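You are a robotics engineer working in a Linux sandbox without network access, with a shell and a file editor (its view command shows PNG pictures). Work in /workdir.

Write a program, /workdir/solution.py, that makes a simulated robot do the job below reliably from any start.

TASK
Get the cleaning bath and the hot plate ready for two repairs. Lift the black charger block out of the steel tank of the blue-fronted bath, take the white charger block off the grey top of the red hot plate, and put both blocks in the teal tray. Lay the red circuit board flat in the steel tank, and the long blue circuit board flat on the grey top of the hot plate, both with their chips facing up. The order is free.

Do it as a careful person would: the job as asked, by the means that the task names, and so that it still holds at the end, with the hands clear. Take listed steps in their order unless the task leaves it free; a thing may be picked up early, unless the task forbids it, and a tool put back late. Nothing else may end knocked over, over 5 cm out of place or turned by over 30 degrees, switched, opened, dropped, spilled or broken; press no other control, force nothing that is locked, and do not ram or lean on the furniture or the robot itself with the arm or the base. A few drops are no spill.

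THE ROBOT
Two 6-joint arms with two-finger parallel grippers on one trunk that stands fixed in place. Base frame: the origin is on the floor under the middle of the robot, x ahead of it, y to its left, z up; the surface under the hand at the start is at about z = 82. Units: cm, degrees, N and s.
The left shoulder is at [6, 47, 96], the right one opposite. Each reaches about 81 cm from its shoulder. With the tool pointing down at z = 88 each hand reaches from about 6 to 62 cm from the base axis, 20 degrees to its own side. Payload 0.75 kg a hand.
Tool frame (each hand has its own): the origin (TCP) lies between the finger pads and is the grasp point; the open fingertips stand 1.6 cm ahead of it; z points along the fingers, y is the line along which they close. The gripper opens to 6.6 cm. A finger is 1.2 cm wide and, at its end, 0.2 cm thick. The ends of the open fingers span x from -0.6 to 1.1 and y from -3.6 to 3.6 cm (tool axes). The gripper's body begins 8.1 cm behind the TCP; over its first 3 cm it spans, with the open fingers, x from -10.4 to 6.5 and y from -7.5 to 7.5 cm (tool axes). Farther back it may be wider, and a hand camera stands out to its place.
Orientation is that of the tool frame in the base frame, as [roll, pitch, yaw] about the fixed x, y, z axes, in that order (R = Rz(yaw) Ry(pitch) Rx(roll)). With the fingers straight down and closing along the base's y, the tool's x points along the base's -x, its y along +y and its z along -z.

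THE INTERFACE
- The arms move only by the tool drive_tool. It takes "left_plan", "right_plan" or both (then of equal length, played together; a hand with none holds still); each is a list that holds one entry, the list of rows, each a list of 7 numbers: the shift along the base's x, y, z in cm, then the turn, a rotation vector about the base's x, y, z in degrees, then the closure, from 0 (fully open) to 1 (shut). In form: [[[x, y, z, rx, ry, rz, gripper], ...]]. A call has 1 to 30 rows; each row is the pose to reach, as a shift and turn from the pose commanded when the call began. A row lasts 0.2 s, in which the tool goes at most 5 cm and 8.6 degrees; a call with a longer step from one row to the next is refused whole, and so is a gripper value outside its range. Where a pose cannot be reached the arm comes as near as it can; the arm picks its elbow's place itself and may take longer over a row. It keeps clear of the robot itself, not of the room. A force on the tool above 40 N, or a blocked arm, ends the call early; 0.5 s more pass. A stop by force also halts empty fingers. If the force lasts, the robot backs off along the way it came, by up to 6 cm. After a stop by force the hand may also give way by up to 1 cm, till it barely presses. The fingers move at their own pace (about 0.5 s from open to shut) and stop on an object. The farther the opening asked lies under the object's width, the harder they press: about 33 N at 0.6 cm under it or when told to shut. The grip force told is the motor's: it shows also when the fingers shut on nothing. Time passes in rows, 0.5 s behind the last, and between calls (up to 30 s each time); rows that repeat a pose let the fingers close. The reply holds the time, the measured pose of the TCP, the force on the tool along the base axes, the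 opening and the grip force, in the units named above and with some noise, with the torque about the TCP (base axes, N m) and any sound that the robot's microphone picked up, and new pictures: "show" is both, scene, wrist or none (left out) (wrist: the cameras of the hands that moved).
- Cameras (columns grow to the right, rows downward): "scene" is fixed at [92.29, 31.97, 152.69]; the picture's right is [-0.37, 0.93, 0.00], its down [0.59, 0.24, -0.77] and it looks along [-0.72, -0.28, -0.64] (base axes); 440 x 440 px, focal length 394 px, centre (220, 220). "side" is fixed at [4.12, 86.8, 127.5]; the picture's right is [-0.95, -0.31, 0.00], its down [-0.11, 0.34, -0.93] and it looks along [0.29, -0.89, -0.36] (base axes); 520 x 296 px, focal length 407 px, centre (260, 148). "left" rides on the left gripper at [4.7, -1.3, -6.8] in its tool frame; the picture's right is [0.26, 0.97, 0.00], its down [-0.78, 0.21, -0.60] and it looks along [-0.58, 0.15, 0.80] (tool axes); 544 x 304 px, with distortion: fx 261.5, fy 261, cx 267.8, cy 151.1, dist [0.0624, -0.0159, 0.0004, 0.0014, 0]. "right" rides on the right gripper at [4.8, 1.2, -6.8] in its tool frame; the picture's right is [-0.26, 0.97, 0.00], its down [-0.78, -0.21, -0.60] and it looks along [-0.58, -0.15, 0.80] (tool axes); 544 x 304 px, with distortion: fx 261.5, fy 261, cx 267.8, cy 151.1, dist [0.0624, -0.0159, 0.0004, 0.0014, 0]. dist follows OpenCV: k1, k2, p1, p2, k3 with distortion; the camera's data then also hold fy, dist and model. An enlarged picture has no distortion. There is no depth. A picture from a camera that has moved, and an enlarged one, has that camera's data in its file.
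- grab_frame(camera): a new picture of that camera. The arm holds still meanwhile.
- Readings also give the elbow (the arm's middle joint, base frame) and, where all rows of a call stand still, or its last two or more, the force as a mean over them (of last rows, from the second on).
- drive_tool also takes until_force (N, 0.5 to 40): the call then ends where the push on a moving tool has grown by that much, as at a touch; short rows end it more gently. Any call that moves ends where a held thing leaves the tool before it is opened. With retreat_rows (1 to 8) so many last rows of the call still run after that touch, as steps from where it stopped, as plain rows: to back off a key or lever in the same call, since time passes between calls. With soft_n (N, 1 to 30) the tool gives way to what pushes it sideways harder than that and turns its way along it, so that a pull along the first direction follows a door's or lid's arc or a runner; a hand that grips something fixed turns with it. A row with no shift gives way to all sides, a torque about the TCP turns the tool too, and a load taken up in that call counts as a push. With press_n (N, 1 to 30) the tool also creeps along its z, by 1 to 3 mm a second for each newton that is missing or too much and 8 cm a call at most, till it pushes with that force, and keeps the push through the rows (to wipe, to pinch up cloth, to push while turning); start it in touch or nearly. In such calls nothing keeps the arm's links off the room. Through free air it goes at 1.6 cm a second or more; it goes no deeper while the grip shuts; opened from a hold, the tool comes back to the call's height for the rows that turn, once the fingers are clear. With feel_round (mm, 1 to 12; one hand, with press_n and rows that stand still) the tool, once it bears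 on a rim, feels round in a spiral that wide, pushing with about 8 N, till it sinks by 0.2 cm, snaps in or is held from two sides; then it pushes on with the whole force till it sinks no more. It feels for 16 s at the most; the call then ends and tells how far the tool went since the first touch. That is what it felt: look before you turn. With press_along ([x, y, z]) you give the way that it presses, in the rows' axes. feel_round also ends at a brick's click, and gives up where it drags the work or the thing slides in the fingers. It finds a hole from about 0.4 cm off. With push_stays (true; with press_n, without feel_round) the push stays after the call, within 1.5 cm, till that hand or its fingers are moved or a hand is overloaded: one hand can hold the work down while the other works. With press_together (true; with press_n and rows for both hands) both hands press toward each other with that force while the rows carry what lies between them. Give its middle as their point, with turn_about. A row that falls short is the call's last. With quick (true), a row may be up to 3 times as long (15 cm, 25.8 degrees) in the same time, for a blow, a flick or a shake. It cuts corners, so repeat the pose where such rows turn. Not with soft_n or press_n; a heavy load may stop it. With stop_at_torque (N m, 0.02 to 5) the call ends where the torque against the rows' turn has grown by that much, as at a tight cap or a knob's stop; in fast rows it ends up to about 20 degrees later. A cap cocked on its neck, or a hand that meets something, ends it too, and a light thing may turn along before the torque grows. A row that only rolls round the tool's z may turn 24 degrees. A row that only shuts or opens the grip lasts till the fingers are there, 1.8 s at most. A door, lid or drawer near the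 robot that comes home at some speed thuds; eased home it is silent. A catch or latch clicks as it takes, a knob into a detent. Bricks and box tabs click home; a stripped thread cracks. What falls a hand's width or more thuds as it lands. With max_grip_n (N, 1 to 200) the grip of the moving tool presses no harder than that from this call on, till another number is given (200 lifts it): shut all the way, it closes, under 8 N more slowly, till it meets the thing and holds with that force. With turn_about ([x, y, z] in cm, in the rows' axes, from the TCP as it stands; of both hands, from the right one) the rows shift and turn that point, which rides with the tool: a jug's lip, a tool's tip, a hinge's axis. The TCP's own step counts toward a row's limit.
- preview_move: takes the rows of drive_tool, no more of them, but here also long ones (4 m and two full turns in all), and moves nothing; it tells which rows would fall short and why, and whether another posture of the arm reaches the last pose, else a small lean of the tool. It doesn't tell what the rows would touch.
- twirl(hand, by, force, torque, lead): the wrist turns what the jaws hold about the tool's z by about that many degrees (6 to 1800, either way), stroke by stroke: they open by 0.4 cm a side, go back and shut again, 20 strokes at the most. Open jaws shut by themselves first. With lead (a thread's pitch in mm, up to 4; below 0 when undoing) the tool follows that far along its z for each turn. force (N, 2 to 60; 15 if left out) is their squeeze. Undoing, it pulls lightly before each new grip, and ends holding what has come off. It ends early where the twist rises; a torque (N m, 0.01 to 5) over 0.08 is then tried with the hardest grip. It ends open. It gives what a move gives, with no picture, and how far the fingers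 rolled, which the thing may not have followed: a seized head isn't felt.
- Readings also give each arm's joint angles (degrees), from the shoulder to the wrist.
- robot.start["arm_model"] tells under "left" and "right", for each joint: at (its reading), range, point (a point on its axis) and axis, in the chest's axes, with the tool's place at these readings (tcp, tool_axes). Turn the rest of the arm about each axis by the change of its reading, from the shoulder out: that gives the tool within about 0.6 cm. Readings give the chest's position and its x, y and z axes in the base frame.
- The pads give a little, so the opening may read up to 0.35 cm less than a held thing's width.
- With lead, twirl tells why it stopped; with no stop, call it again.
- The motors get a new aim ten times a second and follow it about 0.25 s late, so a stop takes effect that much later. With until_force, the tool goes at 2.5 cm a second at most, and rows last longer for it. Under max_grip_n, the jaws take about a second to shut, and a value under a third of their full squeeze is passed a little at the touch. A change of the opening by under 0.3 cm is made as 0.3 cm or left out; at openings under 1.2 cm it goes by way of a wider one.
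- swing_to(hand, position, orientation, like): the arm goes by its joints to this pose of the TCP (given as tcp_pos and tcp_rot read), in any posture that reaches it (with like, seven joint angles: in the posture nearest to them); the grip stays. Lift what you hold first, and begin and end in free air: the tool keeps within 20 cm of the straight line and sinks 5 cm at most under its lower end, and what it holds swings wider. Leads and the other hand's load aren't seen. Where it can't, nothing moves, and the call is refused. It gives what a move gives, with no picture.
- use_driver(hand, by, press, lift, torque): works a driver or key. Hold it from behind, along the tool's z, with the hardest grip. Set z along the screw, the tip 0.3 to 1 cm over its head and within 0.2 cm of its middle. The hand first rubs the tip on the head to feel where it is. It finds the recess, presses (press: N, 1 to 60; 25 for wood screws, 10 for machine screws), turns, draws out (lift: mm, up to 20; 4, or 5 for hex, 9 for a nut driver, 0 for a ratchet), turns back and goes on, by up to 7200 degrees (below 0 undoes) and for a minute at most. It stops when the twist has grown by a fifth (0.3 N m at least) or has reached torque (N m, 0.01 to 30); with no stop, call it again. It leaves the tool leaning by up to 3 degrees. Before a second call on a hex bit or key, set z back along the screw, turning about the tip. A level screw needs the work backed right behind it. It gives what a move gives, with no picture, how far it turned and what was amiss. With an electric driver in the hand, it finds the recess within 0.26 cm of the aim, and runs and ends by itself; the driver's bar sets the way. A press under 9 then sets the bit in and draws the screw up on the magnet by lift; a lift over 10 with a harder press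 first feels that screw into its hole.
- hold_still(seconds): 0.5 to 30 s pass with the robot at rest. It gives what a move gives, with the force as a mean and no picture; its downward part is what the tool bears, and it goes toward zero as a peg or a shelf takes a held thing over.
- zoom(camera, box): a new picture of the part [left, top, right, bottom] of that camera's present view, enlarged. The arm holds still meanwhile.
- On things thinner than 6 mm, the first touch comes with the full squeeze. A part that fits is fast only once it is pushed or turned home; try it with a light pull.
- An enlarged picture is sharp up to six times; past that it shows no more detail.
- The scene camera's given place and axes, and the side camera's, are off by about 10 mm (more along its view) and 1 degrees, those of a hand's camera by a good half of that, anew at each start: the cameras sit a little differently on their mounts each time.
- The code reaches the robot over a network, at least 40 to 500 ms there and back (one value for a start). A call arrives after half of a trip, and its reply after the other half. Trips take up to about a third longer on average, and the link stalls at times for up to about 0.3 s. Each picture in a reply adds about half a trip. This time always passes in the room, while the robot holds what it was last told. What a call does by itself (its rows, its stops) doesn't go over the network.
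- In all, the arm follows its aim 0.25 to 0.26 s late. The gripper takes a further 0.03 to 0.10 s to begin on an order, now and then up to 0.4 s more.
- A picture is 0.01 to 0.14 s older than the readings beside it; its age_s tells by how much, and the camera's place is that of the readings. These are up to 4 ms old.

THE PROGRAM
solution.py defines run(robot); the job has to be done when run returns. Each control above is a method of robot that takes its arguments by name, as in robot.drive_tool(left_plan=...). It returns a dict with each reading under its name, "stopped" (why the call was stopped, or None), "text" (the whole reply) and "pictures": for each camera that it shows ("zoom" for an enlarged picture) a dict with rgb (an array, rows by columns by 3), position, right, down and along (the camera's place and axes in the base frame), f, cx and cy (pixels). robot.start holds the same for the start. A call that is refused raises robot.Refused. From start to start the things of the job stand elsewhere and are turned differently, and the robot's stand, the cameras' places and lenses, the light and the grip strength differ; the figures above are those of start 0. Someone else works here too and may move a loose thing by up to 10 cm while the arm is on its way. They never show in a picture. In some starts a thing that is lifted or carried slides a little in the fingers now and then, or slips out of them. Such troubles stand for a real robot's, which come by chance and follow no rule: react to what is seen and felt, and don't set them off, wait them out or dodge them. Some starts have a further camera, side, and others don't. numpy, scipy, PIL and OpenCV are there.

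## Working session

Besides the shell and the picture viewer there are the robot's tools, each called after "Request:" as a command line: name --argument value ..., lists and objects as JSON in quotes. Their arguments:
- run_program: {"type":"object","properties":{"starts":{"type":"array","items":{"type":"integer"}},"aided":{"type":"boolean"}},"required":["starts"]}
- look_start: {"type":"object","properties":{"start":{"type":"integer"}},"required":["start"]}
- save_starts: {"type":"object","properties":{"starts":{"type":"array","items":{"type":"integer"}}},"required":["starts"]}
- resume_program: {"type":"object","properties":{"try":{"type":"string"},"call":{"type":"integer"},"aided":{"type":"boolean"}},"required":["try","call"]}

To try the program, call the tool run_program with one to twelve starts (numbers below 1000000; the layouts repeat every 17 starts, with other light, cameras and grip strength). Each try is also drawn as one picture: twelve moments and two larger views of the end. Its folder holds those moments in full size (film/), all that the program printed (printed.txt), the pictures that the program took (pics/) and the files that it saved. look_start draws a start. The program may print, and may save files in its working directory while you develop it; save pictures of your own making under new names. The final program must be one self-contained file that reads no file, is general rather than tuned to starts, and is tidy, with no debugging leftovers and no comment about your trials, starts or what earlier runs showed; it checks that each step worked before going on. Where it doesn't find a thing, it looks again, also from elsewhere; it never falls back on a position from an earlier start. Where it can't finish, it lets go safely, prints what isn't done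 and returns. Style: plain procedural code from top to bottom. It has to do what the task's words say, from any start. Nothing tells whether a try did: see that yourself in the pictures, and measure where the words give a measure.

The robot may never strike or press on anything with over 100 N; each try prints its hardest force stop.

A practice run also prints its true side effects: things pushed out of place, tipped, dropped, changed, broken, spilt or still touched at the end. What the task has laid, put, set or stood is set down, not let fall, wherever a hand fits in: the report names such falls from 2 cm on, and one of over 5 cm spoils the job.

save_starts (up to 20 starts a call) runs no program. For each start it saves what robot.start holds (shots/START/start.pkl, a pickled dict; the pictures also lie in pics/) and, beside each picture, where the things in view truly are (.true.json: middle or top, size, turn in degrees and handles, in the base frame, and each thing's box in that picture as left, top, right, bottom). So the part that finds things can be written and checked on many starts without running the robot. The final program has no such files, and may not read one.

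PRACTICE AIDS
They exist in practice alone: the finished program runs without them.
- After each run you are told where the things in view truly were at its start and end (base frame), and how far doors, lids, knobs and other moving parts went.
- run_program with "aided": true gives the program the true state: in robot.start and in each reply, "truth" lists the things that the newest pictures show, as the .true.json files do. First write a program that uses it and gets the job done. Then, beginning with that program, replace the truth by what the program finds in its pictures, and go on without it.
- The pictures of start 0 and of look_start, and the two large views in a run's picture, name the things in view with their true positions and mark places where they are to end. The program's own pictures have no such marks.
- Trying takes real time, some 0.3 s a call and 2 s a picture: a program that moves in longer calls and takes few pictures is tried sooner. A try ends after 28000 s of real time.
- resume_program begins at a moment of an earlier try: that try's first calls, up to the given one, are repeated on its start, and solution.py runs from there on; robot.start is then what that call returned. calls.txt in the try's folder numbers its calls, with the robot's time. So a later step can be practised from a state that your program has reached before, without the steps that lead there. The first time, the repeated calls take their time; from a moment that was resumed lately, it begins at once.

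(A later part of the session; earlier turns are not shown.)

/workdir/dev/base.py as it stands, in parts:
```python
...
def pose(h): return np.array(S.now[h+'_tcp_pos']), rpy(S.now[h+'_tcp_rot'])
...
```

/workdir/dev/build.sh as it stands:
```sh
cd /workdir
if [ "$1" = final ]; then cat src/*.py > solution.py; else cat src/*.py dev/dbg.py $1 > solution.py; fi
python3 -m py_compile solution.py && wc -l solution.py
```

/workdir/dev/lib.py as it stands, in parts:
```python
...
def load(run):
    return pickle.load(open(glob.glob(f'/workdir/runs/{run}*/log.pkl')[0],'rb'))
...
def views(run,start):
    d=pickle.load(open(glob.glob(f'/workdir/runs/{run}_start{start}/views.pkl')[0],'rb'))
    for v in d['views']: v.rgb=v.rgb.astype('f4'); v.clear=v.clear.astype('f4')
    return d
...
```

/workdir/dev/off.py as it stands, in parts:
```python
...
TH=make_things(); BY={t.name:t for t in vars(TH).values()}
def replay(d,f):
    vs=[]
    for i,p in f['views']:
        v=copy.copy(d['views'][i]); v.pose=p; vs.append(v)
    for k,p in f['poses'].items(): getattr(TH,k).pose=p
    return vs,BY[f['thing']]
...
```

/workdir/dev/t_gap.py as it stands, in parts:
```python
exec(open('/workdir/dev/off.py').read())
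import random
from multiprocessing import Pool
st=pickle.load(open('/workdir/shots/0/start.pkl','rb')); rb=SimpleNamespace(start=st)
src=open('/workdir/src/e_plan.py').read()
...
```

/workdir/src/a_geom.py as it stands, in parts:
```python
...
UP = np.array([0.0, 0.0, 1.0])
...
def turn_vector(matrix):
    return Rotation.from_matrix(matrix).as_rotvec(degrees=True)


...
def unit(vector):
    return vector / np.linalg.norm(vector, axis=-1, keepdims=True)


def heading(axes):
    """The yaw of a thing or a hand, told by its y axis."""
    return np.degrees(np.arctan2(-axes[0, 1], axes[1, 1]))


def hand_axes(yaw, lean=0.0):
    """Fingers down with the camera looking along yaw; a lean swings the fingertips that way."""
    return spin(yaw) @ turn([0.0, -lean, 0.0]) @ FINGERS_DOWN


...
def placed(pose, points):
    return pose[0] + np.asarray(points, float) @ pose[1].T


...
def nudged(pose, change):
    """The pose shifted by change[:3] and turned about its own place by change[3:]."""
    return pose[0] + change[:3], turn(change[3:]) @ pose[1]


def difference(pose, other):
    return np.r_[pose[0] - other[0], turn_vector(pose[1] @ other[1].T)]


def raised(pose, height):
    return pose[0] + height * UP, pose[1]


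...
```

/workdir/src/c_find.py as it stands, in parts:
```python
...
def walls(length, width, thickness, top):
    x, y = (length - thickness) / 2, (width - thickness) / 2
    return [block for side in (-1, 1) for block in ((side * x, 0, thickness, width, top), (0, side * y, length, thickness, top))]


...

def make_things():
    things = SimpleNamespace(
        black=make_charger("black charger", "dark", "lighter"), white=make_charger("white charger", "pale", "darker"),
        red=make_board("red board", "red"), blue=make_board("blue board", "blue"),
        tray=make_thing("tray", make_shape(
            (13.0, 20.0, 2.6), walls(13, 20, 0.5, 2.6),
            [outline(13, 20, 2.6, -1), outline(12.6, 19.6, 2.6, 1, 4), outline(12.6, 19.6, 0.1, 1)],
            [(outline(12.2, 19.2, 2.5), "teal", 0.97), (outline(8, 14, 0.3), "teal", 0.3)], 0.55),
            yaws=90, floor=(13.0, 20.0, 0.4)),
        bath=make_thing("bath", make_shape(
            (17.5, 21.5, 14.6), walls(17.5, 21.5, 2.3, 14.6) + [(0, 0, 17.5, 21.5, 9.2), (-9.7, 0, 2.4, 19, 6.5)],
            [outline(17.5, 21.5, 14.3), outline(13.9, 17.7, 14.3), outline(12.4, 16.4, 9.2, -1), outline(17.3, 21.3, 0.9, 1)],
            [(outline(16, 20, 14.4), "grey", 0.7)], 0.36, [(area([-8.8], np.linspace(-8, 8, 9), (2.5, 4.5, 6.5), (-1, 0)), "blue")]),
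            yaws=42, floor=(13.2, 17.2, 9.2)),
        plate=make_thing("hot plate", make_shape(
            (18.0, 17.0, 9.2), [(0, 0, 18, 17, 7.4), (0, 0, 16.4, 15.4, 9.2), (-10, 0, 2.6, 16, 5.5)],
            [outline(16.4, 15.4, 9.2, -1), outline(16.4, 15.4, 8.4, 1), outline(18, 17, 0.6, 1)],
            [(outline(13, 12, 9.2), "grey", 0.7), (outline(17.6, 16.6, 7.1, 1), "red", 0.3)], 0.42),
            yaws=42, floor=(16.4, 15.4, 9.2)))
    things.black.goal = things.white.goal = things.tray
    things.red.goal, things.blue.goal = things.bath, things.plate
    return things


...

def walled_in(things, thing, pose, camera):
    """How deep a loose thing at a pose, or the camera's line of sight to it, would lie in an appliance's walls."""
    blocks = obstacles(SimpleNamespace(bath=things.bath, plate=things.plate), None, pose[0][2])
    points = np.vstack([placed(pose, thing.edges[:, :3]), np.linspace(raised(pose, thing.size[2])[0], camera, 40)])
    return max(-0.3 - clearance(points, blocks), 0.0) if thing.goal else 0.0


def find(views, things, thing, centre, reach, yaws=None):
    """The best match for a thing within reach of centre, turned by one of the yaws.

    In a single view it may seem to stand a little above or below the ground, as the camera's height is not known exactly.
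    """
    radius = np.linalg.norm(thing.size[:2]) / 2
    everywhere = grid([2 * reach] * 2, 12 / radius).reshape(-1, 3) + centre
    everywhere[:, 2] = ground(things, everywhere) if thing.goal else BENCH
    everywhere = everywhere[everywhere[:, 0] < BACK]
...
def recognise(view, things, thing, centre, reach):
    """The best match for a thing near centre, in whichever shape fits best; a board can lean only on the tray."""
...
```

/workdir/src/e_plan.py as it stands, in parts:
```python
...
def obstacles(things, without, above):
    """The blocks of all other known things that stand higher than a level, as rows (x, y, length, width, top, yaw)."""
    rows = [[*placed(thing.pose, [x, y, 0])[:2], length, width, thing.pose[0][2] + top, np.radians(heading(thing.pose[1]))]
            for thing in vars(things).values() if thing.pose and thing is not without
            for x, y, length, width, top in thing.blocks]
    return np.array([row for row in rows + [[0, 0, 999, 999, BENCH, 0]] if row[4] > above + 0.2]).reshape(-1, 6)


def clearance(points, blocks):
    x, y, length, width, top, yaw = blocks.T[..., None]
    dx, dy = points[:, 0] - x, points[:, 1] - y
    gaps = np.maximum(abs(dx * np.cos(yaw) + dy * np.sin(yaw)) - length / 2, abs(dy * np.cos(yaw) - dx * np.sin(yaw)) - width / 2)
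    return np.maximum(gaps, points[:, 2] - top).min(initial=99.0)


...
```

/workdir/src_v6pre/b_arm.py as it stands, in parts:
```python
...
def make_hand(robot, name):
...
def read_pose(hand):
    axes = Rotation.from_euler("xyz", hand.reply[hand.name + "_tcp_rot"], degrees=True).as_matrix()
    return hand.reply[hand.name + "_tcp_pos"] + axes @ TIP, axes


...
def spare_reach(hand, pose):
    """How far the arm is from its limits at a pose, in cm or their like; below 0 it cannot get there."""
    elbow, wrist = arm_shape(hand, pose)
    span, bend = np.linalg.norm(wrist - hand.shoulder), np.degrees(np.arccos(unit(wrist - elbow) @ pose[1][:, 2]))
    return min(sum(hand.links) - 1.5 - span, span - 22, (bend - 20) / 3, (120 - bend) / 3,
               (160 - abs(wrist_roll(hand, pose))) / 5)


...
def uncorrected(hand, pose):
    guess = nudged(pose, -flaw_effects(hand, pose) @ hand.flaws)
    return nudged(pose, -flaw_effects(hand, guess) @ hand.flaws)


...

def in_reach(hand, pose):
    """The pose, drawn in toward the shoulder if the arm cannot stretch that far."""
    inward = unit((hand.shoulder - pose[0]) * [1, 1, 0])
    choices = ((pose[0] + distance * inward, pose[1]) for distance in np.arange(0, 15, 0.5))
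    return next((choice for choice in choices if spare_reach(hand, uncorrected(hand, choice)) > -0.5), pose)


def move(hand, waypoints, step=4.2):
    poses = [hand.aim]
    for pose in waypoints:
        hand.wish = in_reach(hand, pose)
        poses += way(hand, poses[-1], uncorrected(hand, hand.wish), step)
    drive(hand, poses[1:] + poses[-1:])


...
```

```bash
cd /workdir && python3 - <<'E'
p='src/b_arm.py'; s=open(p).read()
old=s[s.index('def in_reach('):s.index('def move(')]
new='''def in_reach(hand, pose):
    """The pose, drawn in toward the shoulder if the arm cannot get there, and set more upright if that is not enough."""
    inward, upright = unit((hand.shoulder - pose[0]) * [1, 1, 0]), turn_vector(hand_axes(heading(pose[1])) @ pose[1].T)
    choices = (nudged(pose, np.r_[distance * inward, part * upright]) for part in (0, 0.5, 1) for distance in np.arange(0, 15, 0.5))
    return next((choice for choice in choices if spare_reach(hand, uncorrected(hand, choice)) > -0.5), pose)


'''
open(p,'w').write(s.replace(old,new))
p='src/c_find.py'; s=open(p).read()
old="walls(17.5, 21.5, 2.3, 14.6) + [(0, 0, 17.5, 21.5, 9.2), (-9.7, 0, 2.4, 19, 6.5)],"
new="walls(17.5, 21.5, 2.3, 14.6) + [(0, 0, 17.5, 21.5, 9.2), controls, lead_and_plug],"
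assert old in s
s=s.replace(old,new)
old="def make_things():\n"
new="def make_things():\n    controls, lead_and_plug = (-9.7, 0, 2.4, 19, 6.5), (6, 19, 16, 16, 4.5)\n"
s=s.replace(old,new)
open(p,'w').write(s)
E
cat > /tmp/t.py <<'E'
exec(open('/workdir/dev/off.py').read())
st=pickle.load(open('/workdir/shots/0/start.pkl','rb')); h=make_hand(SimpleNamespace(start=st),'left')
h.reply=dict(left_tcp_pos=np.array([39.92,25.9,103.38]),left_tcp_rot=[-174.7,-33.7,156.2]); p=raised(read_pose(h),6)
q=in_reach(h,p); print(spare_reach(h,p),spare_reach(h,q),difference(q,p))
d=pickle.load(open('runs/031_start557/views.pkl','rb'))
for f in d['finds']:
    if f['thing']=='black charger' and f['r'].pose and f['r'].pose[0][1]>48 and f['r'].score>.48 and f['reach']>2:
        vs,th=replay(d,f); v=vs[0]; v.rgb=v.rgb.astype('f4'); v.clear=v.clear.astype('f4'); m=recognise(v,TH,th,f['centre'],f['reach']); print(round(f['r'].score,2),'->',round(m.merit,2),m.pose and m.pose[0])
E
python3 /tmp/t.py; grep -a -h -o 'ultrasonic bath plug middle[^;]*' -r runs/*/*.txt 2>/dev/null | head -3
```

```text
-6.409543511333652 0.36458873348830423 [  0.     0.     0.    -4.02 -16.55   0.65]
0.53 -> 0.0 None
0.56 -> 0.0 None
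```

```bash
cd /workdir && python3 - <<'E'
p='src/c_find.py'; s=open(p).read()
old=s[s.index('def walled_in('):s.index('def find(')]
new='''def walled_in(things, thing, pose, camera):
    """How deep a charger at a pose, or the line of sight to it, would lie in an appliance, parts of which look like one."""
    if thing.goal is not things.tray:
        return 0.0
    blocks = obstacles(SimpleNamespace(bath=things.bath, plate=things.plate), None, pose[0][2])
    points = np.vstack([placed(pose, thing.edges[:, :3]), np.linspace(pose[0] + thing.size[2] * UP, camera, 40)])
    return max(-0.3 - clearance(points, blocks), 0.0)


'''
open(p,'w').write(s.replace(old,new))
E
cat > dev/t_reg.py <<'E'
exec(open('/workdir/dev/off.py').read())
from multiprocessing import Pool
S=[o for o in pickle.load(open('/tmp/chg.pkl','rb')) if o['run'][:3] in ('014','016','025','026','027','028','029') and o['f']['r'].pose and o['f']['r'].score>0.42 and '549' not in o['run']
   and any(t['tilt']<20 and np.linalg.norm(np.array(t['centre'][:2])-o['f']['r'].pose[0][:2])<3 for t in o['truth'])]
def one(i):
    o=S[i]; f=o['f']; v=copy.copy(o['view']); v.rgb=v.rgb.astype('f4'); v.clear=v.clear.astype('f4')
    for k,p in f['poses'].items(): getattr(TH,k).pose=p
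    th=BY[f['thing']]
    m=find([v],TH,th,f['centre'],1.4,heading(th.pose[1])+np.array([-5,5])) if f['reach']==1.4 else find([v],TH,th,f['r'].pose[0],2)
    return o['run'],v.index,f['thing'],f['reach'],f['r'].score,m.score,m.pose and np.linalg.norm(m.pose[0]-f['r'].pose[0]),m.pose and walled_in(TH,th,m.pose,v.pose[0])
with Pool(2) as p: R=p.map(one,range(len(S)),8)
d=np.array([r[5]-r[4] for r in R]); print(len(R),np.percentile(d,[0,1,5,50,95,100]), 'walled',sum(bool(r[7]) for r in R))
for r in sorted(R,key=lambda r:r[5]-r[4])[:8]: print(r[:4],np.round(np.array(r[4:],float),2))
E
time python3 dev/t_reg.py
```

```text
534 [-0.04 -0.02 -0.01  0.    0.01  0.03] walled 0
('025_start500', 29, 'white charger', 14) [0.91 0.86 0.   0.  ]
('025_start502', 69, 'white charger', 14) [0.85 0.82 0.07 0.  ]
('029_start545', 41, 'black charger', 14) [0.67 0.64 0.09 0.  ]
('016_start200', 51, 'white charger', 14) [0.74 0.71 0.02 0.  ]
('028_start561', 56, 'white charger', 14) [0.85 0.83 0.09 0.  ]
('029_start548', 44, 'black charger', 14) [0.75 0.73 0.   0.  ]
('029_start545', 30, 'white charger', 14) [0.87 0.85 0.1  0.  ]
('029_start548', 54, 'black charger', 14) [0.74 0.72 0.   0.  ]
real	0m49.616s
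user	1m33.781s
sys	0m1.985s
```

```bash
cd /workdir && sh dev/build.sh final && python3 -m pyflakes solution.py 2>/dev/null; grep -n -i 'debug\|truth\|open(\|pickle\|start [0-9]\|trial' solution.py; awk 'length>150' solution.py | wc -l
```

```text
1184 solution.py
0
```

Request:
run_program --starts '[600,601,602,603,604,605,606,607,608,609,610,611]'

```text
start 600: the program ran to its end; ended at 570 s after 311 calls; force stops 0; side effects: none; picture: runs/032_start600/film.png
truly, at the start (base frame, cm): wall charger middle [36.6, 33.1, 92.5], turned -92.0 degrees; job tray middle [42.2, 5.8, 83.4], turned -4.0 degrees; wall charger middle [37.5, -34.0, 92.5], turned -144.0 degrees; logic board middle [29.8, 10.7, 82.2], turned 3.0 degrees; ultrasonic bath tank top [36.7, 33.1, 91.2], turned -90.0 degrees; logic board middle [32.1, -13.7, 82.2], turned -36.0 degrees; preheater plate top [39.0, -29.0, 91.2], turned -90.0 degrees; ultrasonic bath stop button middle [27.8, 25.4, 87.0], slid to -0.0 (shut 0.0, open 0.3); ultrasonic bath start button middle [27.8, 29.0, 87.0], slid to -0.0 (shut 0.0, open 0.3); ultrasonic bath middle [36.7, 33.1, 89.3], turned -90.0 degrees; ultrasonic bath time dial middle [27.0, 34.0, 86.5], turned to 120.0 degrees (shut 0.0, open 240.0); preheater middle [39.0, -29.0, 86.6], turned -90.0 degrees; preheater heat dial middle [29.0, -29.3, 85.6], turned to 0.0 degrees (shut 0.0, open 240.0); mended lead right plug middle [53.0, -7.6, 82.6], turned -88.0 degrees; mended lead left half middle [52.1, 12.3, 82.4]; mended lead left plug middle [52.0, 18.6, 82.6], turned -88.0 degrees
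truly, at the end (base frame, cm): wall charger middle [42.0, 11.4, 83.8], turned -143.0 degrees; job tray middle [42.2, 6.0, 83.4], turned -5.0 degrees; wall charger middle [41.8, 2.0, 83.8], turned 173.0 degrees; logic board middle [35.6, 33.8, 91.4], turned 89.0 degrees; ultrasonic bath tank top [36.7, 33.1, 91.2], turned -90.0 degrees; logic board middle [39.1, -29.1, 91.4], turned -41.0 degrees; preheater plate top [39.0, -29.0, 91.2], turned -90.0 degrees; preheater power switch middle [29.6, -35.5, 86.0], turned to -12.0 degrees (shut -12.0, open 12.0); ultrasonic bath stop button middle [27.8, 25.4, 87.0], slid to -0.0 (shut 0.0, open 0.3); ultrasonic bath middle [36.7, 33.1, 89.3], turned -90.0 degrees; preheater heat dial middle [29.0, -29.3, 85.6], turned to 0.0 degrees (shut 0.0, open 240.0); preheater middle [39.0, -29.0, 86.6], turned -90.0 degrees; ultrasonic bath cord middle [43.8, 43.0, 83.1]; ultrasonic bath plug middle [43.0, 52.0, 84.1], turned -87.0 degrees; preheater cord middle [51.1, -33.9, 83.7]; screwdriver middle [50.7, -37.2, 82.6], turned 0.0 degrees
truly, parts that move: ultrasonic bath stop button slides from 0 (shut) to 3 (open) mm: -0 at the start, -0 to -0 on the way, -0 at the end; ultrasonic bath start button slides from 0 (shut) to 3 (open) mm: -0 at the start, -0 to -0 on the way, -0 at the end; ultrasonic bath time dial turns from 0 (shut) to 240 (open) degrees: 120 at the start, 120 to 120 on the way, 120 at the end; preheater heat dial turns from 0 (shut) to 240 (open) degrees: 0 at the start, 0 to 0 on the way, 0 at the end; preheater power switch turns from -12 (shut) to 12 (open) degrees: -12 at the start, -12 to -12 on the way, -12 at the end; board holder screw knob turns from 0 (shut) to 630 (open) degrees: 0 at the start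, 0 to 0 on the way, 0 at the end; board holder jaw slides from 0 (shut) to 14 (open) mm: 0 at the start, 0 to 0 on the way, 0 at the end
blue board: the right hand fell short of its aim (stopped in row 6 (right hand): the held thing left the tool; the commanded pose is now the measured one)
blue board: the right hand fell short of its aim (stopped in row 7 (right hand): the held thing left the tool; the commanded pose is now the measured one)
black charger to the tray: done
white charger to the tray: done
red board to the bath: done
blue board to the hot plate: done

start 601: the program ran to its end; ended at 445 s after 264 calls; force stops 0; side effects: none; picture: runs/032_start601/film.png
truly, at the start (base frame, cm): wall charger middle [36.6, 33.1, 92.5], turned -92.0 degrees; job tray middle [41.0, 5.0, 83.2], turned 0.0 degrees; wall charger middle [40.1, -26.6, 92.5], turned -24.0 degrees; logic board middle [27.0, 9.6, 82.2], turned 117.0 degrees; ultrasonic bath tank top [36.7, 33.1, 91.2], turned -90.0 degrees; logic board middle [29.3, -13.4, 82.2], turned -66.0 degrees; preheater plate top [39.0, -29.0, 91.2], turned -90.0 degrees; preheater middle [39.0, -29.0, 86.6], turned -90.0 degrees; preheater heat dial middle [29.0, -29.3, 85.6], turned to 0.0 degrees (shut 0.0, open 240.0); preheater power switch middle [29.6, -35.5, 86.0], turned to -12.0 degrees (shut -12.0, open 12.0); ultrasonic bath middle [36.7, 33.1, 89.3], turned -90.0 degrees; tweezers middle [52.0, -18.0, 82.4], turned -80.0 degrees; ultrasonic bath time dial middle [27.0, 34.0, 86.5], turned to 120.0 degrees (shut 0.0, open 240.0); mended lead right plug middle [53.0, -7.6, 82.6], turned -88.0 degrees; pry tool middle [56.0, -18.9, 82.3], turned -94.0 degrees; mended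 lead right half middle [52.9, -1.3, 82.4]
truly, at the end (base frame, cm): wall charger middle [40.4, 10.3, 83.7], turned -130.0 degrees; job tray middle [41.3, 5.2, 83.2], turned 1.0 degrees; wall charger middle [41.3, 1.6, 83.7], turned 0.0 degrees; logic board middle [35.8, 33.0, 91.4], turned 91.0 degrees; ultrasonic bath tank top [36.7, 33.1, 91.2], turned -90.0 degrees; logic board middle [38.1, -29.1, 91.4], turned -90.0 degrees; preheater plate top [39.0, -29.0, 91.2], turned -90.0 degrees; preheater power switch middle [29.6, -35.5, 86.0], turned to -12.0 degrees (shut -12.0, open 12.0); ultrasonic bath middle [36.7, 33.1, 89.3], turned -90.0 degrees; preheater heat dial middle [29.0, -29.3, 85.6], turned to 0.0 degrees (shut 0.0, open 240.0); preheater middle [39.0, -29.0, 86.6], turned -90.0 degrees; ultrasonic bath cord middle [43.8, 43.0, 83.0]; ultrasonic bath plug middle [42.8, 52.2, 84.1], turned -86.0 degrees; preheater cord middle [51.1, -33.8, 83.7]; screwdriver middle [50.7, -37.2, 82.6], turned 0.0 degrees; preheater plug middle [56.1, -39.0, 84.3], turned -90.0 degrees
truly, parts that move: preheater heat dial turns from 0 (shut) to 240 (open) degrees: 0 at the start, 0 to 0 on the way, 0 at the end; preheater power switch turns from -12 (shut) to 12 (open) degrees: -12 at the start, -12 to -12 on the way, -12 at the end; ultrasonic bath time dial turns from 0 (shut) to 240 (open) degrees: 120 at the start, 120 to 120 on the way, 120 at the end; ultrasonic bath start button slides from 0 (shut) to 3 (open) mm: -0 at the start, -0 to -0 on the way, -0 at the end; ultrasonic bath stop button slides from 0 (shut) to 3 (open) mm: -0 at the start, -0 to -0 on the way, -0 at the end; board holder screw knob turns from 0 (shut) to 630 (open) degrees: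 0 at the start, 0 to 0 on the way, 0 at the end; board holder jaw slides from 0 (shut) to 14 (open) mm: 0 at the start, 0 to 0 on the way, 0 at the end
black charger to the tray: done
white charger to the tray: done
red board to the bath: done
blue board to the hot plate: done

start 602: the program ran to its end; ended at 437 s after 245 calls; force stops 0; side effects: none; picture: runs/032_start602/film.png
truly, at the start (base frame, cm): wall charger middle [41.6, 33.1, 92.5], turned -92.0 degrees; job tray middle [46.0, 5.0, 83.2], turned 0.0 degrees; wall charger middle [50.0, -24.8, 92.5], turned 34.0 degrees; logic board middle [32.8, 8.5, 82.2], turned 98.0 degrees; ultrasonic bath tank top [41.7, 33.0, 91.2], turned -90.0 degrees; logic board middle [31.4, -9.1, 82.2], turned -175.0 degrees; preheater plate top [44.0, -29.0, 91.2], turned -90.0 degrees; ultrasonic bath stop button middle [32.8, 25.4, 87.0], slid to -0.0 (shut 0.0, open 0.3); preheater heat dial middle [33.9, -29.3, 85.6], turned to 0.0 degrees (shut 0.0, open 240.0); preheater middle [44.0, -29.0, 86.6], turned -90.0 degrees; ultrasonic bath start button middle [32.8, 29.0, 87.0], slid to -0.0 (shut 0.0, open 0.3); ultrasonic bath middle [41.8, 33.0, 89.3], turned -90.0 degrees; ultrasonic bath time dial middle [32.0, 34.0, 86.5], turned to 120.0 degrees (shut 0.0, open 240.0); preheater power switch middle [34.6, -35.5, 86.0], turned to -12.0 degrees (shut -12.0, open 12.0); tweezers middle [57.0, -18.0, 82.4], turned -80.0 degrees; mended lead right plug middle [58.0, -7.6, 82.6], turned -88.0 degrees
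truly, at the end (base frame, cm): wall charger middle [45.6, 10.0, 83.7], turned -139.0 degrees; job tray middle [45.9, 5.0, 83.2], turned 0.0 degrees; wall charger middle [46.2, 0.6, 83.7], turned -2.0 degrees; logic board middle [40.7, 32.8, 91.4], turned 91.0 degrees; ultrasonic bath tank top [41.7, 33.1, 91.2], turned -90.0 degrees; logic board middle [44.0, -30.1, 91.4], turned 152.0 degrees; preheater plate top [44.0, -29.0, 91.2], turned -90.0 degrees; ultrasonic bath time dial middle [32.0, 34.0, 86.5], turned to 120.0 degrees (shut 0.0, open 240.0); preheater power switch middle [34.6, -35.5, 86.0], turned to -12.0 degrees (shut -12.0, open 12.0); preheater heat dial middle [33.9, -29.3, 85.6], turned to 0.0 degrees (shut 0.0, open 240.0); ultrasonic bath middle [41.8, 33.1, 89.3], turned -90.0 degrees; preheater middle [44.0, -29.0, 86.6], turned -90.0 degrees; ultrasonic bath cord middle [48.8, 43.0, 83.0]; ultrasonic bath plug middle [47.9, 52.1, 84.0], turned -86.0 degrees; preheater cord middle [56.1, -33.8, 83.7]; screwdriver middle [55.7, -37.2, 82.6], turned 0.0 degrees
truly, parts that move: ultrasonic bath stop button slides from 0 (shut) to 3 (open) mm: -0 at the start, -0 to -0 on the way, -0 at the end; preheater heat dial turns from 0 (shut) to 240 (open) degrees: 0 at the start, 0 to 0 on the way, 0 at the end; ultrasonic bath start button slides from 0 (shut) to 3 (open) mm: -0 at the start, -0 to -0 on the way, -0 at the end; ultrasonic bath time dial turns from 0 (shut) to 240 (open) degrees: 120 at the start, 120 to 120 on the way, 120 at the end; preheater power switch turns from -12 (shut) to 12 (open) degrees: -12 at the start, -12 to -12 on the way, -12 at the end; board holder screw knob turns from 0 (shut) to 630 (open) degrees: 0 at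 the start, 0 to 0 on the way, 0 at the end; board holder jaw slides from 0 (shut) to 14 (open) mm: 0 at the start, 0 to 0 on the way, 0 at the end
black charger to the tray: done
white charger to the tray: done
red board to the bath: done
blue board to the hot plate: done

start 603: the program ran to its end; ended at 383 s after 244 calls; force stops 0; side effects: none; picture: runs/032_start603/film.png
truly, at the start (base frame, cm): wall charger middle [36.6, 33.1, 92.5], turned -92.0 degrees; job tray middle [41.0, 5.0, 83.2], turned 0.0 degrees; wall charger middle [42.0, -28.1, 92.5], turned -75.0 degrees; logic board middle [27.2, 7.1, 82.2], turned -101.0 degrees; ultrasonic bath tank top [36.7, 33.1, 91.2], turned -90.0 degrees; logic board middle [27.2, -11.9, 82.2], turned 54.0 degrees; preheater plate top [39.0, -29.0, 91.2], turned -90.0 degrees; ultrasonic bath stop button middle [27.8, 25.4, 87.0], slid to -0.0 (shut 0.0, open 0.3); ultrasonic bath start button middle [27.8, 29.0, 87.0], slid to -0.0 (shut 0.0, open 0.3); preheater middle [39.0, -29.0, 86.6], turned -90.0 degrees; preheater heat dial middle [29.0, -29.3, 85.6], turned to 0.0 degrees (shut 0.0, open 240.0); ultrasonic bath middle [36.7, 33.1, 89.3], turned -90.0 degrees; ultrasonic bath time dial middle [27.0, 34.0, 86.5], turned to 120.0 degrees (shut 0.0, open 240.0); tweezers middle [52.0, -18.0, 82.4], turned -80.0 degrees; preheater power switch middle [29.6, -35.5, 86.0], turned to -12.0 degrees (shut -12.0, open 12.0); mended lead right plug middle [53.0, -7.6, 82.6], turned -88.0 degrees
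truly, at the end (base frame, cm): wall charger middle [40.3, 10.1, 83.7], turned -129.0 degrees; job tray middle [41.2, 5.4, 83.2], turned 0.0 degrees; wall charger middle [41.1, 1.7, 83.7], turned -40.0 degrees; logic board middle [36.0, 32.5, 91.4], turned -89.0 degrees; ultrasonic bath tank top [36.7, 33.1, 91.2], turned -90.0 degrees; logic board middle [40.1, -30.1, 91.4], turned 19.0 degrees; preheater plate top [39.0, -29.0, 91.2], turned -90.0 degrees; ultrasonic bath time dial middle [27.0, 34.0, 86.5], turned to 120.0 degrees (shut 0.0, open 240.0); ultrasonic bath start button middle [27.8, 29.0, 87.0], slid to -0.0 (shut 0.0, open 0.3); preheater power switch middle [29.6, -35.5, 86.0], turned to -12.0 degrees (shut -12.0, open 12.0); ultrasonic bath middle [36.7, 33.1, 89.3], turned -90.0 degrees; ultrasonic bath stop button middle [27.8, 25.4, 87.0], slid to -0.0 (shut 0.0, open 0.3); preheater heat dial middle [29.0, -29.3, 85.6], turned to 0.0 degrees (shut 0.0, open 240.0); preheater middle [39.0, -29.0, 86.6], turned -90.0 degrees; ultrasonic bath cord middle [43.9, 43.1, 83.4]; ultrasonic bath plug middle [43.6, 52.1, 84.2], turned -87.0 degrees
truly, parts that move: ultrasonic bath stop button slides from 0 (shut) to 3 (open) mm: -0 at the start, -0 to -0 on the way, -0 at the end; ultrasonic bath start button slides from 0 (shut) to 3 (open) mm: -0 at the start, -0 to -0 on the way, -0 at the end; preheater heat dial turns from 0 (shut) to 240 (open) degrees: 0 at the start, 0 to 0 on the way, 0 at the end; ultrasonic bath time dial turns from 0 (shut) to 240 (open) degrees: 120 at the start, 120 to 120 on the way, 120 at the end; preheater power switch turns from -12 (shut) to 12 (open) degrees: -12 at the start, -12 to -12 on the way, -12 at the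 end; board holder screw knob turns from 0 (shut) to 630 (open) degrees: 0 at the start, 0 to 0 on the way, 0 at the end
black charger to the tray: done
white charger to the tray: done
red board to the bath: done
blue board to the hot plate: done

start 604: the program ran to its end; ended at 472 s after 266 calls; force stops 0; side effects: none; picture: runs/032_start604/film.png
truly, at the start (base frame, cm): wall charger middle [41.6, 33.1, 92.5], turned -92.0 degrees; job tray middle [46.0, 5.0, 83.2], turned 0.0 degrees; wall charger middle [48.7, -28.1, 92.5], turned 157.0 degrees; logic board middle [31.8, 9.8, 82.2], turned 136.0 degrees; ultrasonic bath tank top [41.7, 33.1, 91.2], turned -90.0 degrees; logic board middle [33.1, -14.8, 82.2], turned 120.0 degrees; preheater plate top [44.0, -29.0, 91.2], turned -90.0 degrees; ultrasonic bath stop button middle [32.8, 25.4, 87.0], slid to -0.0 (shut 0.0, open 0.3); ultrasonic bath start button middle [32.8, 29.0, 87.0], slid to -0.0 (shut 0.0, open 0.3); preheater heat dial middle [34.0, -29.3, 85.6], turned to 0.0 degrees (shut 0.0, open 240.0); ultrasonic bath time dial middle [32.0, 34.0, 86.5], turned to 120.0 degrees (shut 0.0, open 240.0); ultrasonic bath middle [41.7, 33.1, 89.3], turned -90.0 degrees; preheater middle [44.0, -29.0, 86.6], turned -90.0 degrees; preheater power switch middle [34.6, -35.5, 86.0], turned to -12.0 degrees (shut -12.0, open 12.0); tweezers middle [57.0, -18.0, 82.4], turned -80.0 degrees; mended lead left plug middle [57.0, 18.6, 82.6], turned -88.0 degrees
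truly, at the end (base frame, cm): wall charger middle [45.4, 10.2, 83.7], turned -140.0 degrees; job tray middle [46.0, 5.0, 83.2], turned 0.0 degrees; wall charger middle [46.3, 0.4, 83.7], turned 178.0 degrees; logic board middle [42.4, 32.8, 91.4], turned -88.0 degrees; ultrasonic bath tank top [41.7, 33.1, 91.2], turned -90.0 degrees; logic board middle [43.1, -29.2, 91.4], turned 90.0 degrees; preheater plate top [44.0, -29.0, 91.2], turned -90.0 degrees; ultrasonic bath time dial middle [32.0, 34.0, 86.5], turned to 120.0 degrees (shut 0.0, open 240.0); preheater power switch middle [34.6, -35.5, 86.0], turned to -12.0 degrees (shut -12.0, open 12.0); preheater heat dial middle [34.0, -29.3, 85.6], turned to 0.0 degrees (shut 0.0, open 240.0); ultrasonic bath middle [41.7, 33.1, 89.3], turned -90.0 degrees; preheater middle [44.0, -29.0, 86.6], turned -90.0 degrees; ultrasonic bath cord middle [48.7, 43.0, 83.0]; ultrasonic bath plug middle [47.8, 52.2, 84.0], turned -86.0 degrees; preheater cord middle [56.1, -33.8, 83.7]; screwdriver middle [55.7, -37.2, 82.6], turned 0.0 degrees
truly, parts that move: ultrasonic bath stop button slides from 0 (shut) to 3 (open) mm: -0 at the start, -0 to -0 on the way, -0 at the end; ultrasonic bath start button slides from 0 (shut) to 3 (open) mm: -0 at the start, -0 to -0 on the way, -0 at the end; preheater heat dial turns from 0 (shut) to 240 (open) degrees: 0 at the start, 0 to 0 on the way, 0 at the end; ultrasonic bath time dial turns from 0 (shut) to 240 (open) degrees: 120 at the start, 120 to 120 on the way, 120 at the end; preheater power switch turns from -12 (shut) to 12 (open) degrees: -12 at the start, -12 to -12 on the way, -12 at the end; board holder screw knob turns from 0 (shut) to 630 (open) degrees: 0 at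 the start, 0 to 0 on the way, 0 at the end; board holder jaw slides from 0 (shut) to 14 (open) mm: 0 at the start, 0 to 0 on the way, 0 at the end
black charger to the tray: done
white charger to the tray: done
red board to the bath: done
blue board to the hot plate: done

start 605: the program ran to its end; ended at 495 s after 308 calls; force stops 0; side effects: none; picture: runs/032_start605/film.png
truly, at the start (base frame, cm): wall charger middle [36.6, 33.1, 92.5], turned -92.0 degrees; job tray middle [41.0, 5.0, 83.2], turned 0.0 degrees; wall charger middle [41.3, -30.8, 92.5], turned -84.0 degrees; logic board middle [29.1, 4.5, 82.2], turned -25.0 degrees; ultrasonic bath tank top [36.7, 33.1, 91.2], turned -90.0 degrees; logic board middle [33.9, -16.2, 82.2], turned 93.0 degrees; preheater plate top [39.0, -29.0, 91.2], turned -90.0 degrees; preheater middle [39.0, -29.0, 86.6], turned -90.0 degrees; preheater heat dial middle [29.0, -29.3, 85.6], turned to 0.0 degrees (shut 0.0, open 240.0); ultrasonic bath stop button middle [27.8, 25.4, 87.0], slid to -0.0 (shut 0.0, open 0.3); ultrasonic bath start button middle [27.8, 29.0, 87.0], slid to -0.0 (shut 0.0, open 0.3); preheater power switch middle [29.6, -35.5, 86.0], turned to -12.0 degrees (shut -12.0, open 12.0); ultrasonic bath middle [36.7, 33.1, 89.3], turned -90.0 degrees; ultrasonic bath time dial middle [27.0, 34.0, 86.5], turned to 120.0 degrees (shut 0.0, open 240.0); tweezers middle [52.0, -18.0, 82.4], turned -80.0 degrees; mended lead right plug middle [53.0, -7.6, 82.6], turned -88.0 degrees
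truly, at the end (base frame, cm): wall charger middle [40.0, 10.3, 83.7], turned -129.0 degrees; job tray middle [41.0, 5.0, 83.2], turned 0.0 degrees; wall charger middle [40.9, 1.0, 83.7], turned -41.0 degrees; logic board middle [37.6, 32.8, 91.4], turned 91.0 degrees; ultrasonic bath tank top [36.7, 33.1, 91.2], turned -90.0 degrees; logic board middle [39.1, -29.7, 91.4], turned 131.0 degrees; preheater plate top [39.0, -29.0, 91.2], turned -90.0 degrees; ultrasonic bath time dial middle [27.0, 34.0, 86.5], turned to 120.0 degrees (shut 0.0, open 240.0); preheater power switch middle [29.6, -35.5, 86.0], turned to -12.0 degrees (shut -12.0, open 12.0); ultrasonic bath middle [36.7, 33.1, 89.3], turned -90.0 degrees; preheater heat dial middle [29.0, -29.3, 85.6], turned to 0.0 degrees (shut 0.0, open 240.0); preheater middle [39.0, -29.0, 86.6], turned -90.0 degrees; ultrasonic bath cord middle [43.9, 43.1, 83.4]; ultrasonic bath plug middle [43.6, 52.1, 84.2], turned -88.0 degrees; preheater cord middle [51.1, -33.8, 83.7]; screwdriver middle [50.7, -37.2, 82.6], turned 0.0 degrees
truly, parts that move: preheater heat dial turns from 0 (shut) to 240 (open) degrees: 0 at the start, 0 to 0 on the way, 0 at the end; ultrasonic bath stop button slides from 0 (shut) to 3 (open) mm: -0 at the start, -0 to -0 on the way, -0 at the end; ultrasonic bath start button slides from 0 (shut) to 3 (open) mm: -0 at the start, -0 to -0 on the way, -0 at the end; preheater power switch turns from -12 (shut) to 12 (open) degrees: -12 at the start, -12 to -12 on the way, -12 at the end; ultrasonic bath time dial turns from 0 (shut) to 240 (open) degrees: 120 at the start, 120 to 120 on the way, 120 at the end; board holder screw knob turns from 0 (shut) to 630 (open) degrees: 0 at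 the start, 0 to 0 on the way, 0 at the end; board holder jaw slides from 0 (shut) to 14 (open) mm: 0 at the start, 0 to 0 on the way, 0 at the end
blue board: the right hand fell short of its aim (stopped in row 16 (right hand): the held thing left the tool; the commanded pose is now the measured one)
black charger to the tray: done
white charger to the tray: done
red board to the bath: done
blue board to the hot plate: done

start 606: the program ran to its end; ended at 406 s after 251 calls; force stops 1, the hardest at 40 N; side effects: none; picture: runs/032_start606/film.png
truly, at the start (base frame, cm): wall charger middle [36.6, 33.1, 92.5], turned -92.0 degrees; job tray middle [43.3, 6.3, 83.4], turned 179.0 degrees; wall charger middle [44.3, -31.2, 92.5], turned 165.0 degrees; logic board middle [28.2, 8.6, 82.2], turned -13.0 degrees; ultrasonic bath tank top [36.7, 33.1, 91.2], turned -90.0 degrees; logic board middle [29.6, -8.0, 82.2], turned -42.0 degrees; preheater plate top [39.0, -29.0, 91.2], turned -90.0 degrees; ultrasonic bath stop button middle [27.8, 25.4, 87.0], slid to -0.0 (shut 0.0, open 0.3); ultrasonic bath start button middle [27.8, 29.0, 87.0], slid to -0.0 (shut 0.0, open 0.3); ultrasonic bath middle [36.7, 33.1, 89.3], turned -90.0 degrees; ultrasonic bath time dial middle [27.0, 34.0, 86.5], turned to 120.0 degrees (shut 0.0, open 240.0); mended lead left plug middle [52.0, 18.6, 82.6], turned -88.0 degrees; mended lead left half middle [52.1, 12.3, 82.4]; preheater heat dial middle [29.0, -29.3, 85.6], turned to 0.0 degrees (shut 0.0, open 240.0); preheater middle [39.0, -29.0, 86.6], turned -90.0 degrees; sleeved splice middle [52.5, 5.5, 82.6], turned -88.0 degrees
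truly, at the end (base frame, cm): wall charger middle [42.9, 11.3, 83.8], turned -136.0 degrees; job tray middle [42.8, 6.6, 83.4], turned 176.0 degrees; wall charger middle [42.2, 2.7, 83.8], turned 174.0 degrees; logic board middle [36.1, 32.7, 91.4], turned 92.0 degrees; ultrasonic bath tank top [36.7, 33.1, 91.2], turned -90.0 degrees; logic board middle [38.6, -29.4, 91.4], turned -69.0 degrees; preheater plate top [39.0, -29.0, 91.2], turned -90.0 degrees; preheater power switch middle [29.6, -35.5, 86.0], turned to -12.0 degrees (shut -12.0, open 12.0); ultrasonic bath middle [36.7, 33.1, 89.3], turned -90.0 degrees; preheater heat dial middle [29.0, -29.3, 85.6], turned to 0.0 degrees (shut 0.0, open 240.0); preheater middle [39.0, -29.0, 86.6], turned -90.0 degrees; ultrasonic bath cord middle [43.7, 43.0, 83.0]; ultrasonic bath plug middle [42.8, 52.2, 84.1], turned -86.0 degrees; preheater cord middle [51.1, -33.8, 83.7]; screwdriver middle [50.7, -37.2, 82.6], turned 0.0 degrees; preheater plug middle [56.1, -39.0, 84.3], turned -90.0 degrees
truly, parts that move: ultrasonic bath stop button slides from 0 (shut) to 3 (open) mm: -0 at the start, -0 to -0 on the way, -0 at the end; ultrasonic bath start button slides from 0 (shut) to 3 (open) mm: -0 at the start, -0 to -0 on the way, -0 at the end; ultrasonic bath time dial turns from 0 (shut) to 240 (open) degrees: 120 at the start, 120 to 120 on the way, 120 at the end; preheater heat dial turns from 0 (shut) to 240 (open) degrees: 0 at the start, 0 to 0 on the way, 0 at the end; preheater power switch turns from -12 (shut) to 12 (open) degrees: -12 at the start, -12 to -12 on the way, -12 at the end; board holder screw knob turns from 0 (shut) to 630 (open) degrees: 0 at the start, 0 to 0 on the way, 0 at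 the end; board holder jaw slides from 0 (shut) to 14 (open) mm: 0 at the start, 0 to 0 on the way, 0 at the end
black charger to the tray: done
white charger to the tray: done
red board to the bath: done
blue board to the hot plate: done

start 607: the program ran to its end; ended at 511 s after 294 calls; force stops 0; side effects: none; picture: runs/032_start607/film.png
truly, at the start (base frame, cm): wall charger middle [36.6, 33.1, 92.5], turned -92.0 degrees; job tray middle [42.2, 10.5, 83.4], turned -5.0 degrees; wall charger middle [39.5, -25.6, 92.5], turned 154.0 degrees; logic board middle [26.0, 2.6, 82.2], turned 3.0 degrees; ultrasonic bath tank top [36.7, 33.0, 91.2], turned -90.0 degrees; logic board middle [27.1, -12.5, 82.2], turned 100.0 degrees; preheater plate top [39.0, -29.0, 91.2], turned -90.0 degrees; ultrasonic bath middle [36.8, 33.0, 89.3], turned -90.0 degrees; preheater heat dial middle [28.9, -29.3, 85.6], turned to 0.0 degrees (shut 0.0, open 240.0); preheater middle [39.0, -29.0, 86.6], turned -90.0 degrees; mended lead left plug middle [52.0, 18.6, 82.6], turned -88.0 degrees; preheater power switch middle [29.6, -35.5, 86.0], turned to -12.0 degrees (shut -12.0, open 12.0); mended lead left half middle [52.1, 12.3, 82.4]; tweezers middle [52.0, -18.0, 82.4], turned -80.0 degrees; sleeved splice middle [52.5, 5.5, 82.6], turned -88.0 degrees; ultrasonic bath cord middle [43.9, 43.1, 83.3]
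truly, at the end (base frame, cm): wall charger middle [44.2, 14.1, 83.8], turned -144.0 degrees; job tray middle [42.1, 10.3, 83.4], turned -5.0 degrees; wall charger middle [41.1, 7.0, 83.8], turned 175.0 degrees; logic board middle [35.7, 33.6, 91.4], turned 91.0 degrees; ultrasonic bath tank top [36.7, 33.1, 91.2], turned -90.0 degrees; logic board middle [37.6, -28.4, 91.4], turned 78.0 degrees; preheater plate top [39.0, -29.0, 91.2], turned -90.0 degrees; preheater power switch middle [29.6, -35.5, 86.0], turned to -12.0 degrees (shut -12.0, open 12.0); ultrasonic bath middle [36.7, 33.1, 89.3], turned -90.0 degrees; preheater heat dial middle [28.9, -29.3, 85.6], turned to 0.0 degrees (shut 0.0, open 240.0); preheater middle [39.0, -29.0, 86.6], turned -90.0 degrees; ultrasonic bath cord middle [43.8, 43.0, 83.1]; ultrasonic bath plug middle [43.1, 52.0, 84.1], turned -88.0 degrees; preheater cord middle [51.1, -33.8, 83.7]; screwdriver middle [50.7, -37.2, 82.6], turned 0.0 degrees; preheater plug middle [56.0, -39.0, 84.3], turned -90.0 degrees
truly, parts that move: preheater heat dial turns from 0 (shut) to 240 (open) degrees: 0 at the start, 0 to 0 on the way, 0 at the end; preheater power switch turns from -12 (shut) to 12 (open) degrees: -12 at the start, -12 to -12 on the way, -12 at the end; ultrasonic bath time dial turns from 0 (shut) to 240 (open) degrees: 120 at the start, 120 to 120 on the way, 120 at the end; ultrasonic bath start button slides from 0 (shut) to 3 (open) mm: -0 at the start, -0 to -0 on the way, -0 at the end; ultrasonic bath stop button slides from 0 (shut) to 3 (open) mm: -0 at the start, -0 to -0 on the way, -0 at the end; board holder screw knob turns from 0 (shut) to 630 (open) degrees: 0 at the start, 0 to 0 on the way, 0 at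 the end; board holder jaw slides from 0 (shut) to 14 (open) mm: 0 at the start, 0 to 0 on the way, 0 at the end
black charger to the tray: done
white charger to the tray: done
red board to the bath: done
blue board to the hot plate: done

start 608: the program ran to its end; ended at 491 s after 294 calls; force stops 0; side effects: none; picture: runs/032_start608/film.png
truly, at the start (base frame, cm): wall charger middle [36.6, 33.1, 92.5], turned -92.0 degrees; job tray middle [41.0, 5.0, 83.2], turned 0.0 degrees; wall charger middle [35.1, -24.8, 92.5], turned 114.0 degrees; logic board middle [27.3, 11.6, 82.2], turned 71.0 degrees; ultrasonic bath tank top [36.7, 33.0, 91.2], turned -90.0 degrees; logic board middle [38.8, -13.1, 82.2], turned 47.0 degrees; preheater plate top [39.0, -29.0, 91.2], turned -90.0 degrees; ultrasonic bath stop button middle [27.8, 25.4, 87.0], slid to -0.0 (shut 0.0, open 0.3); ultrasonic bath start button middle [27.8, 29.0, 87.0], slid to -0.0 (shut 0.0, open 0.3); ultrasonic bath middle [36.8, 33.0, 89.3], turned -90.0 degrees; ultrasonic bath time dial middle [27.0, 34.0, 86.5], turned to 120.0 degrees (shut 0.0, open 240.0); preheater heat dial middle [28.9, -29.3, 85.6], turned to 0.0 degrees (shut 0.0, open 240.0); preheater middle [39.0, -29.0, 86.6], turned -90.0 degrees; mended lead left plug middle [52.0, 18.6, 82.6], turned -88.0 degrees; mended lead left half middle [52.1, 12.3, 82.4]; mended lead right plug middle [53.0, -7.6, 82.6], turned -88.0 degrees
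truly, at the end (base frame, cm): wall charger middle [40.5, 8.6, 83.7], turned -131.0 degrees; job tray middle [41.2, 4.4, 83.2], turned 0.0 degrees; wall charger middle [41.0, 0.2, 83.7], turned 138.0 degrees; logic board middle [35.8, 32.6, 91.4], turned 91.0 degrees; ultrasonic bath tank top [36.7, 33.1, 91.2], turned -90.0 degrees; logic board middle [40.0, -29.2, 91.4], turned 29.0 degrees; preheater plate top [39.0, -29.0, 91.2], turned -90.0 degrees; ultrasonic bath time dial middle [27.0, 34.0, 86.5], turned to 120.0 degrees (shut 0.0, open 240.0); ultrasonic bath start button middle [27.8, 29.0, 87.0], slid to -0.0 (shut 0.0, open 0.3); ultrasonic bath middle [36.8, 33.1, 89.3], turned -90.0 degrees; preheater power switch middle [29.6, -35.5, 86.0], turned to -12.0 degrees (shut -12.0, open 12.0); preheater heat dial middle [28.9, -29.3, 85.6], turned to 0.0 degrees (shut 0.0, open 240.0); preheater middle [39.0, -29.0, 86.6], turned -90.0 degrees; ultrasonic bath cord middle [43.8, 43.0, 83.0]; ultrasonic bath plug middle [42.8, 52.1, 84.0], turned -86.0 degrees; preheater cord middle [51.1, -33.8, 83.7]
truly, parts that move: ultrasonic bath stop button slides from 0 (shut) to 3 (open) mm: -0 at the start, -0 to -0 on the way, -0 at the end; ultrasonic bath start button slides from 0 (shut) to 3 (open) mm: -0 at the start, -0 to -0 on the way, -0 at the end; ultrasonic bath time dial turns from 0 (shut) to 240 (open) degrees: 120 at the start, 120 to 120 on the way, 120 at the end; preheater heat dial turns from 0 (shut) to 240 (open) degrees: 0 at the start, 0 to 0 on the way, 0 at the end; preheater power switch turns from -12 (shut) to 12 (open) degrees: -12 at the start, -12 to -12 on the way, -12 at the end; board holder screw knob turns from 0 (shut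) to 630 (open) degrees: 0 at the start, 0 to 0 on the way, 0 at the end; board holder jaw slides from 0 (shut) to 14 (open) mm: 0 at the start, 0 to 0 on the way, 0 at the end
blue board: the right hand fell short of its aim (stopped in row 5 (right hand): the held thing left the tool; the commanded pose is now the measured one)
black charger to the tray: done
white charger to the tray: done
red board to the bath: done
blue board to the hot plate: done

start 609: the program ran to its end; ended at 411 s after 254 calls; force stops 0; side effects: none; picture: runs/032_start609/film.png
truly, at the start (base frame, cm): wall charger middle [41.6, 33.1, 92.5], turned -92.0 degrees; job tray middle [46.0, 5.0, 83.2], turned 0.0 degrees; wall charger middle [45.8, -32.5, 92.5], turned 24.0 degrees; logic board middle [34.1, 6.8, 82.2], turned -156.0 degrees; ultrasonic bath tank top [41.7, 33.0, 91.2], turned -90.0 degrees; logic board middle [43.0, -11.4, 82.2], turned 53.0 degrees; preheater plate top [44.0, -29.0, 91.2], turned -90.0 degrees; ultrasonic bath stop button middle [32.8, 25.4, 87.0], slid to -0.0 (shut 0.0, open 0.3); ultrasonic bath start button middle [32.8, 29.0, 87.0], slid to -0.0 (shut 0.0, open 0.3); ultrasonic bath middle [41.8, 33.0, 89.3], turned -90.0 degrees; ultrasonic bath time dial middle [32.0, 34.0, 86.5], turned to 120.0 degrees (shut 0.0, open 240.0); preheater heat dial middle [33.9, -29.3, 85.6], turned to 0.0 degrees (shut 0.0, open 240.0); preheater middle [44.0, -29.0, 86.6], turned -90.0 degrees; preheater power switch middle [34.6, -35.5, 86.0], turned to -12.0 degrees (shut -12.0, open 12.0); tweezers middle [57.0, -18.0, 82.4], turned -80.0 degrees; mended lead right plug middle [58.0, -7.6, 82.6], turned -88.0 degrees
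truly, at the end (base frame, cm): wall charger middle [45.3, 10.2, 83.7], turned -140.0 degrees; job tray middle [46.2, 5.4, 83.2], turned 0.0 degrees; wall charger middle [45.9, 1.1, 83.7], turned 0.0 degrees; logic board middle [41.3, 32.8, 91.4], turned -88.0 degrees; ultrasonic bath tank top [41.7, 33.1, 91.2], turned -90.0 degrees; logic board middle [44.4, -29.9, 91.4], turned 29.0 degrees; preheater plate top [44.0, -29.0, 91.2], turned -90.0 degrees; preheater power switch middle [34.6, -35.5, 86.0], turned to -12.0 degrees (shut -12.0, open 12.0); preheater heat dial middle [33.9, -29.3, 85.6], turned to 0.0 degrees (shut 0.0, open 240.0); ultrasonic bath middle [41.8, 33.1, 89.3], turned -90.0 degrees; preheater middle [44.0, -29.0, 86.6], turned -90.0 degrees; ultrasonic bath cord middle [48.9, 43.1, 83.4]; ultrasonic bath plug middle [48.6, 52.1, 84.2], turned -88.0 degrees; preheater cord middle [56.1, -33.8, 83.7]; screwdriver middle [55.7, -37.2, 82.6], turned 0.0 degrees
truly, parts that move: ultrasonic bath stop button slides from 0 (shut) to 3 (open) mm: -0 at the start, -0 to -0 on the way, -0 at the end; ultrasonic bath start button slides from 0 (shut) to 3 (open) mm: -0 at the start, -0 to -0 on the way, -0 at the end; ultrasonic bath time dial turns from 0 (shut) to 240 (open) degrees: 120 at the start, 120 to 120 on the way, 120 at the end; preheater heat dial turns from 0 (shut) to 240 (open) degrees: 0 at the start, 0 to 0 on the way, 0 at the end; preheater power switch turns from -12 (shut) to 12 (open) degrees: -12 at the start, -12 to -12 on the way, -12 at the end; board holder screw knob turns from 0 (shut) to 630 (open) degrees: 0 at the start, 0 to 0 on the way, 0 at the end; board holder jaw slides from 0 (shut) to 14 (open) mm: 0 at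 the start, 0 to 0 on the way, 0 at the end
black charger to the tray: done
white charger to the tray: done
red board to the bath: done
blue board to the hot plate: done

start 610: the program ran to its end; ended at 524 s after 313 calls; force stops 0; side effects: none; picture: runs/032_start610/film.png
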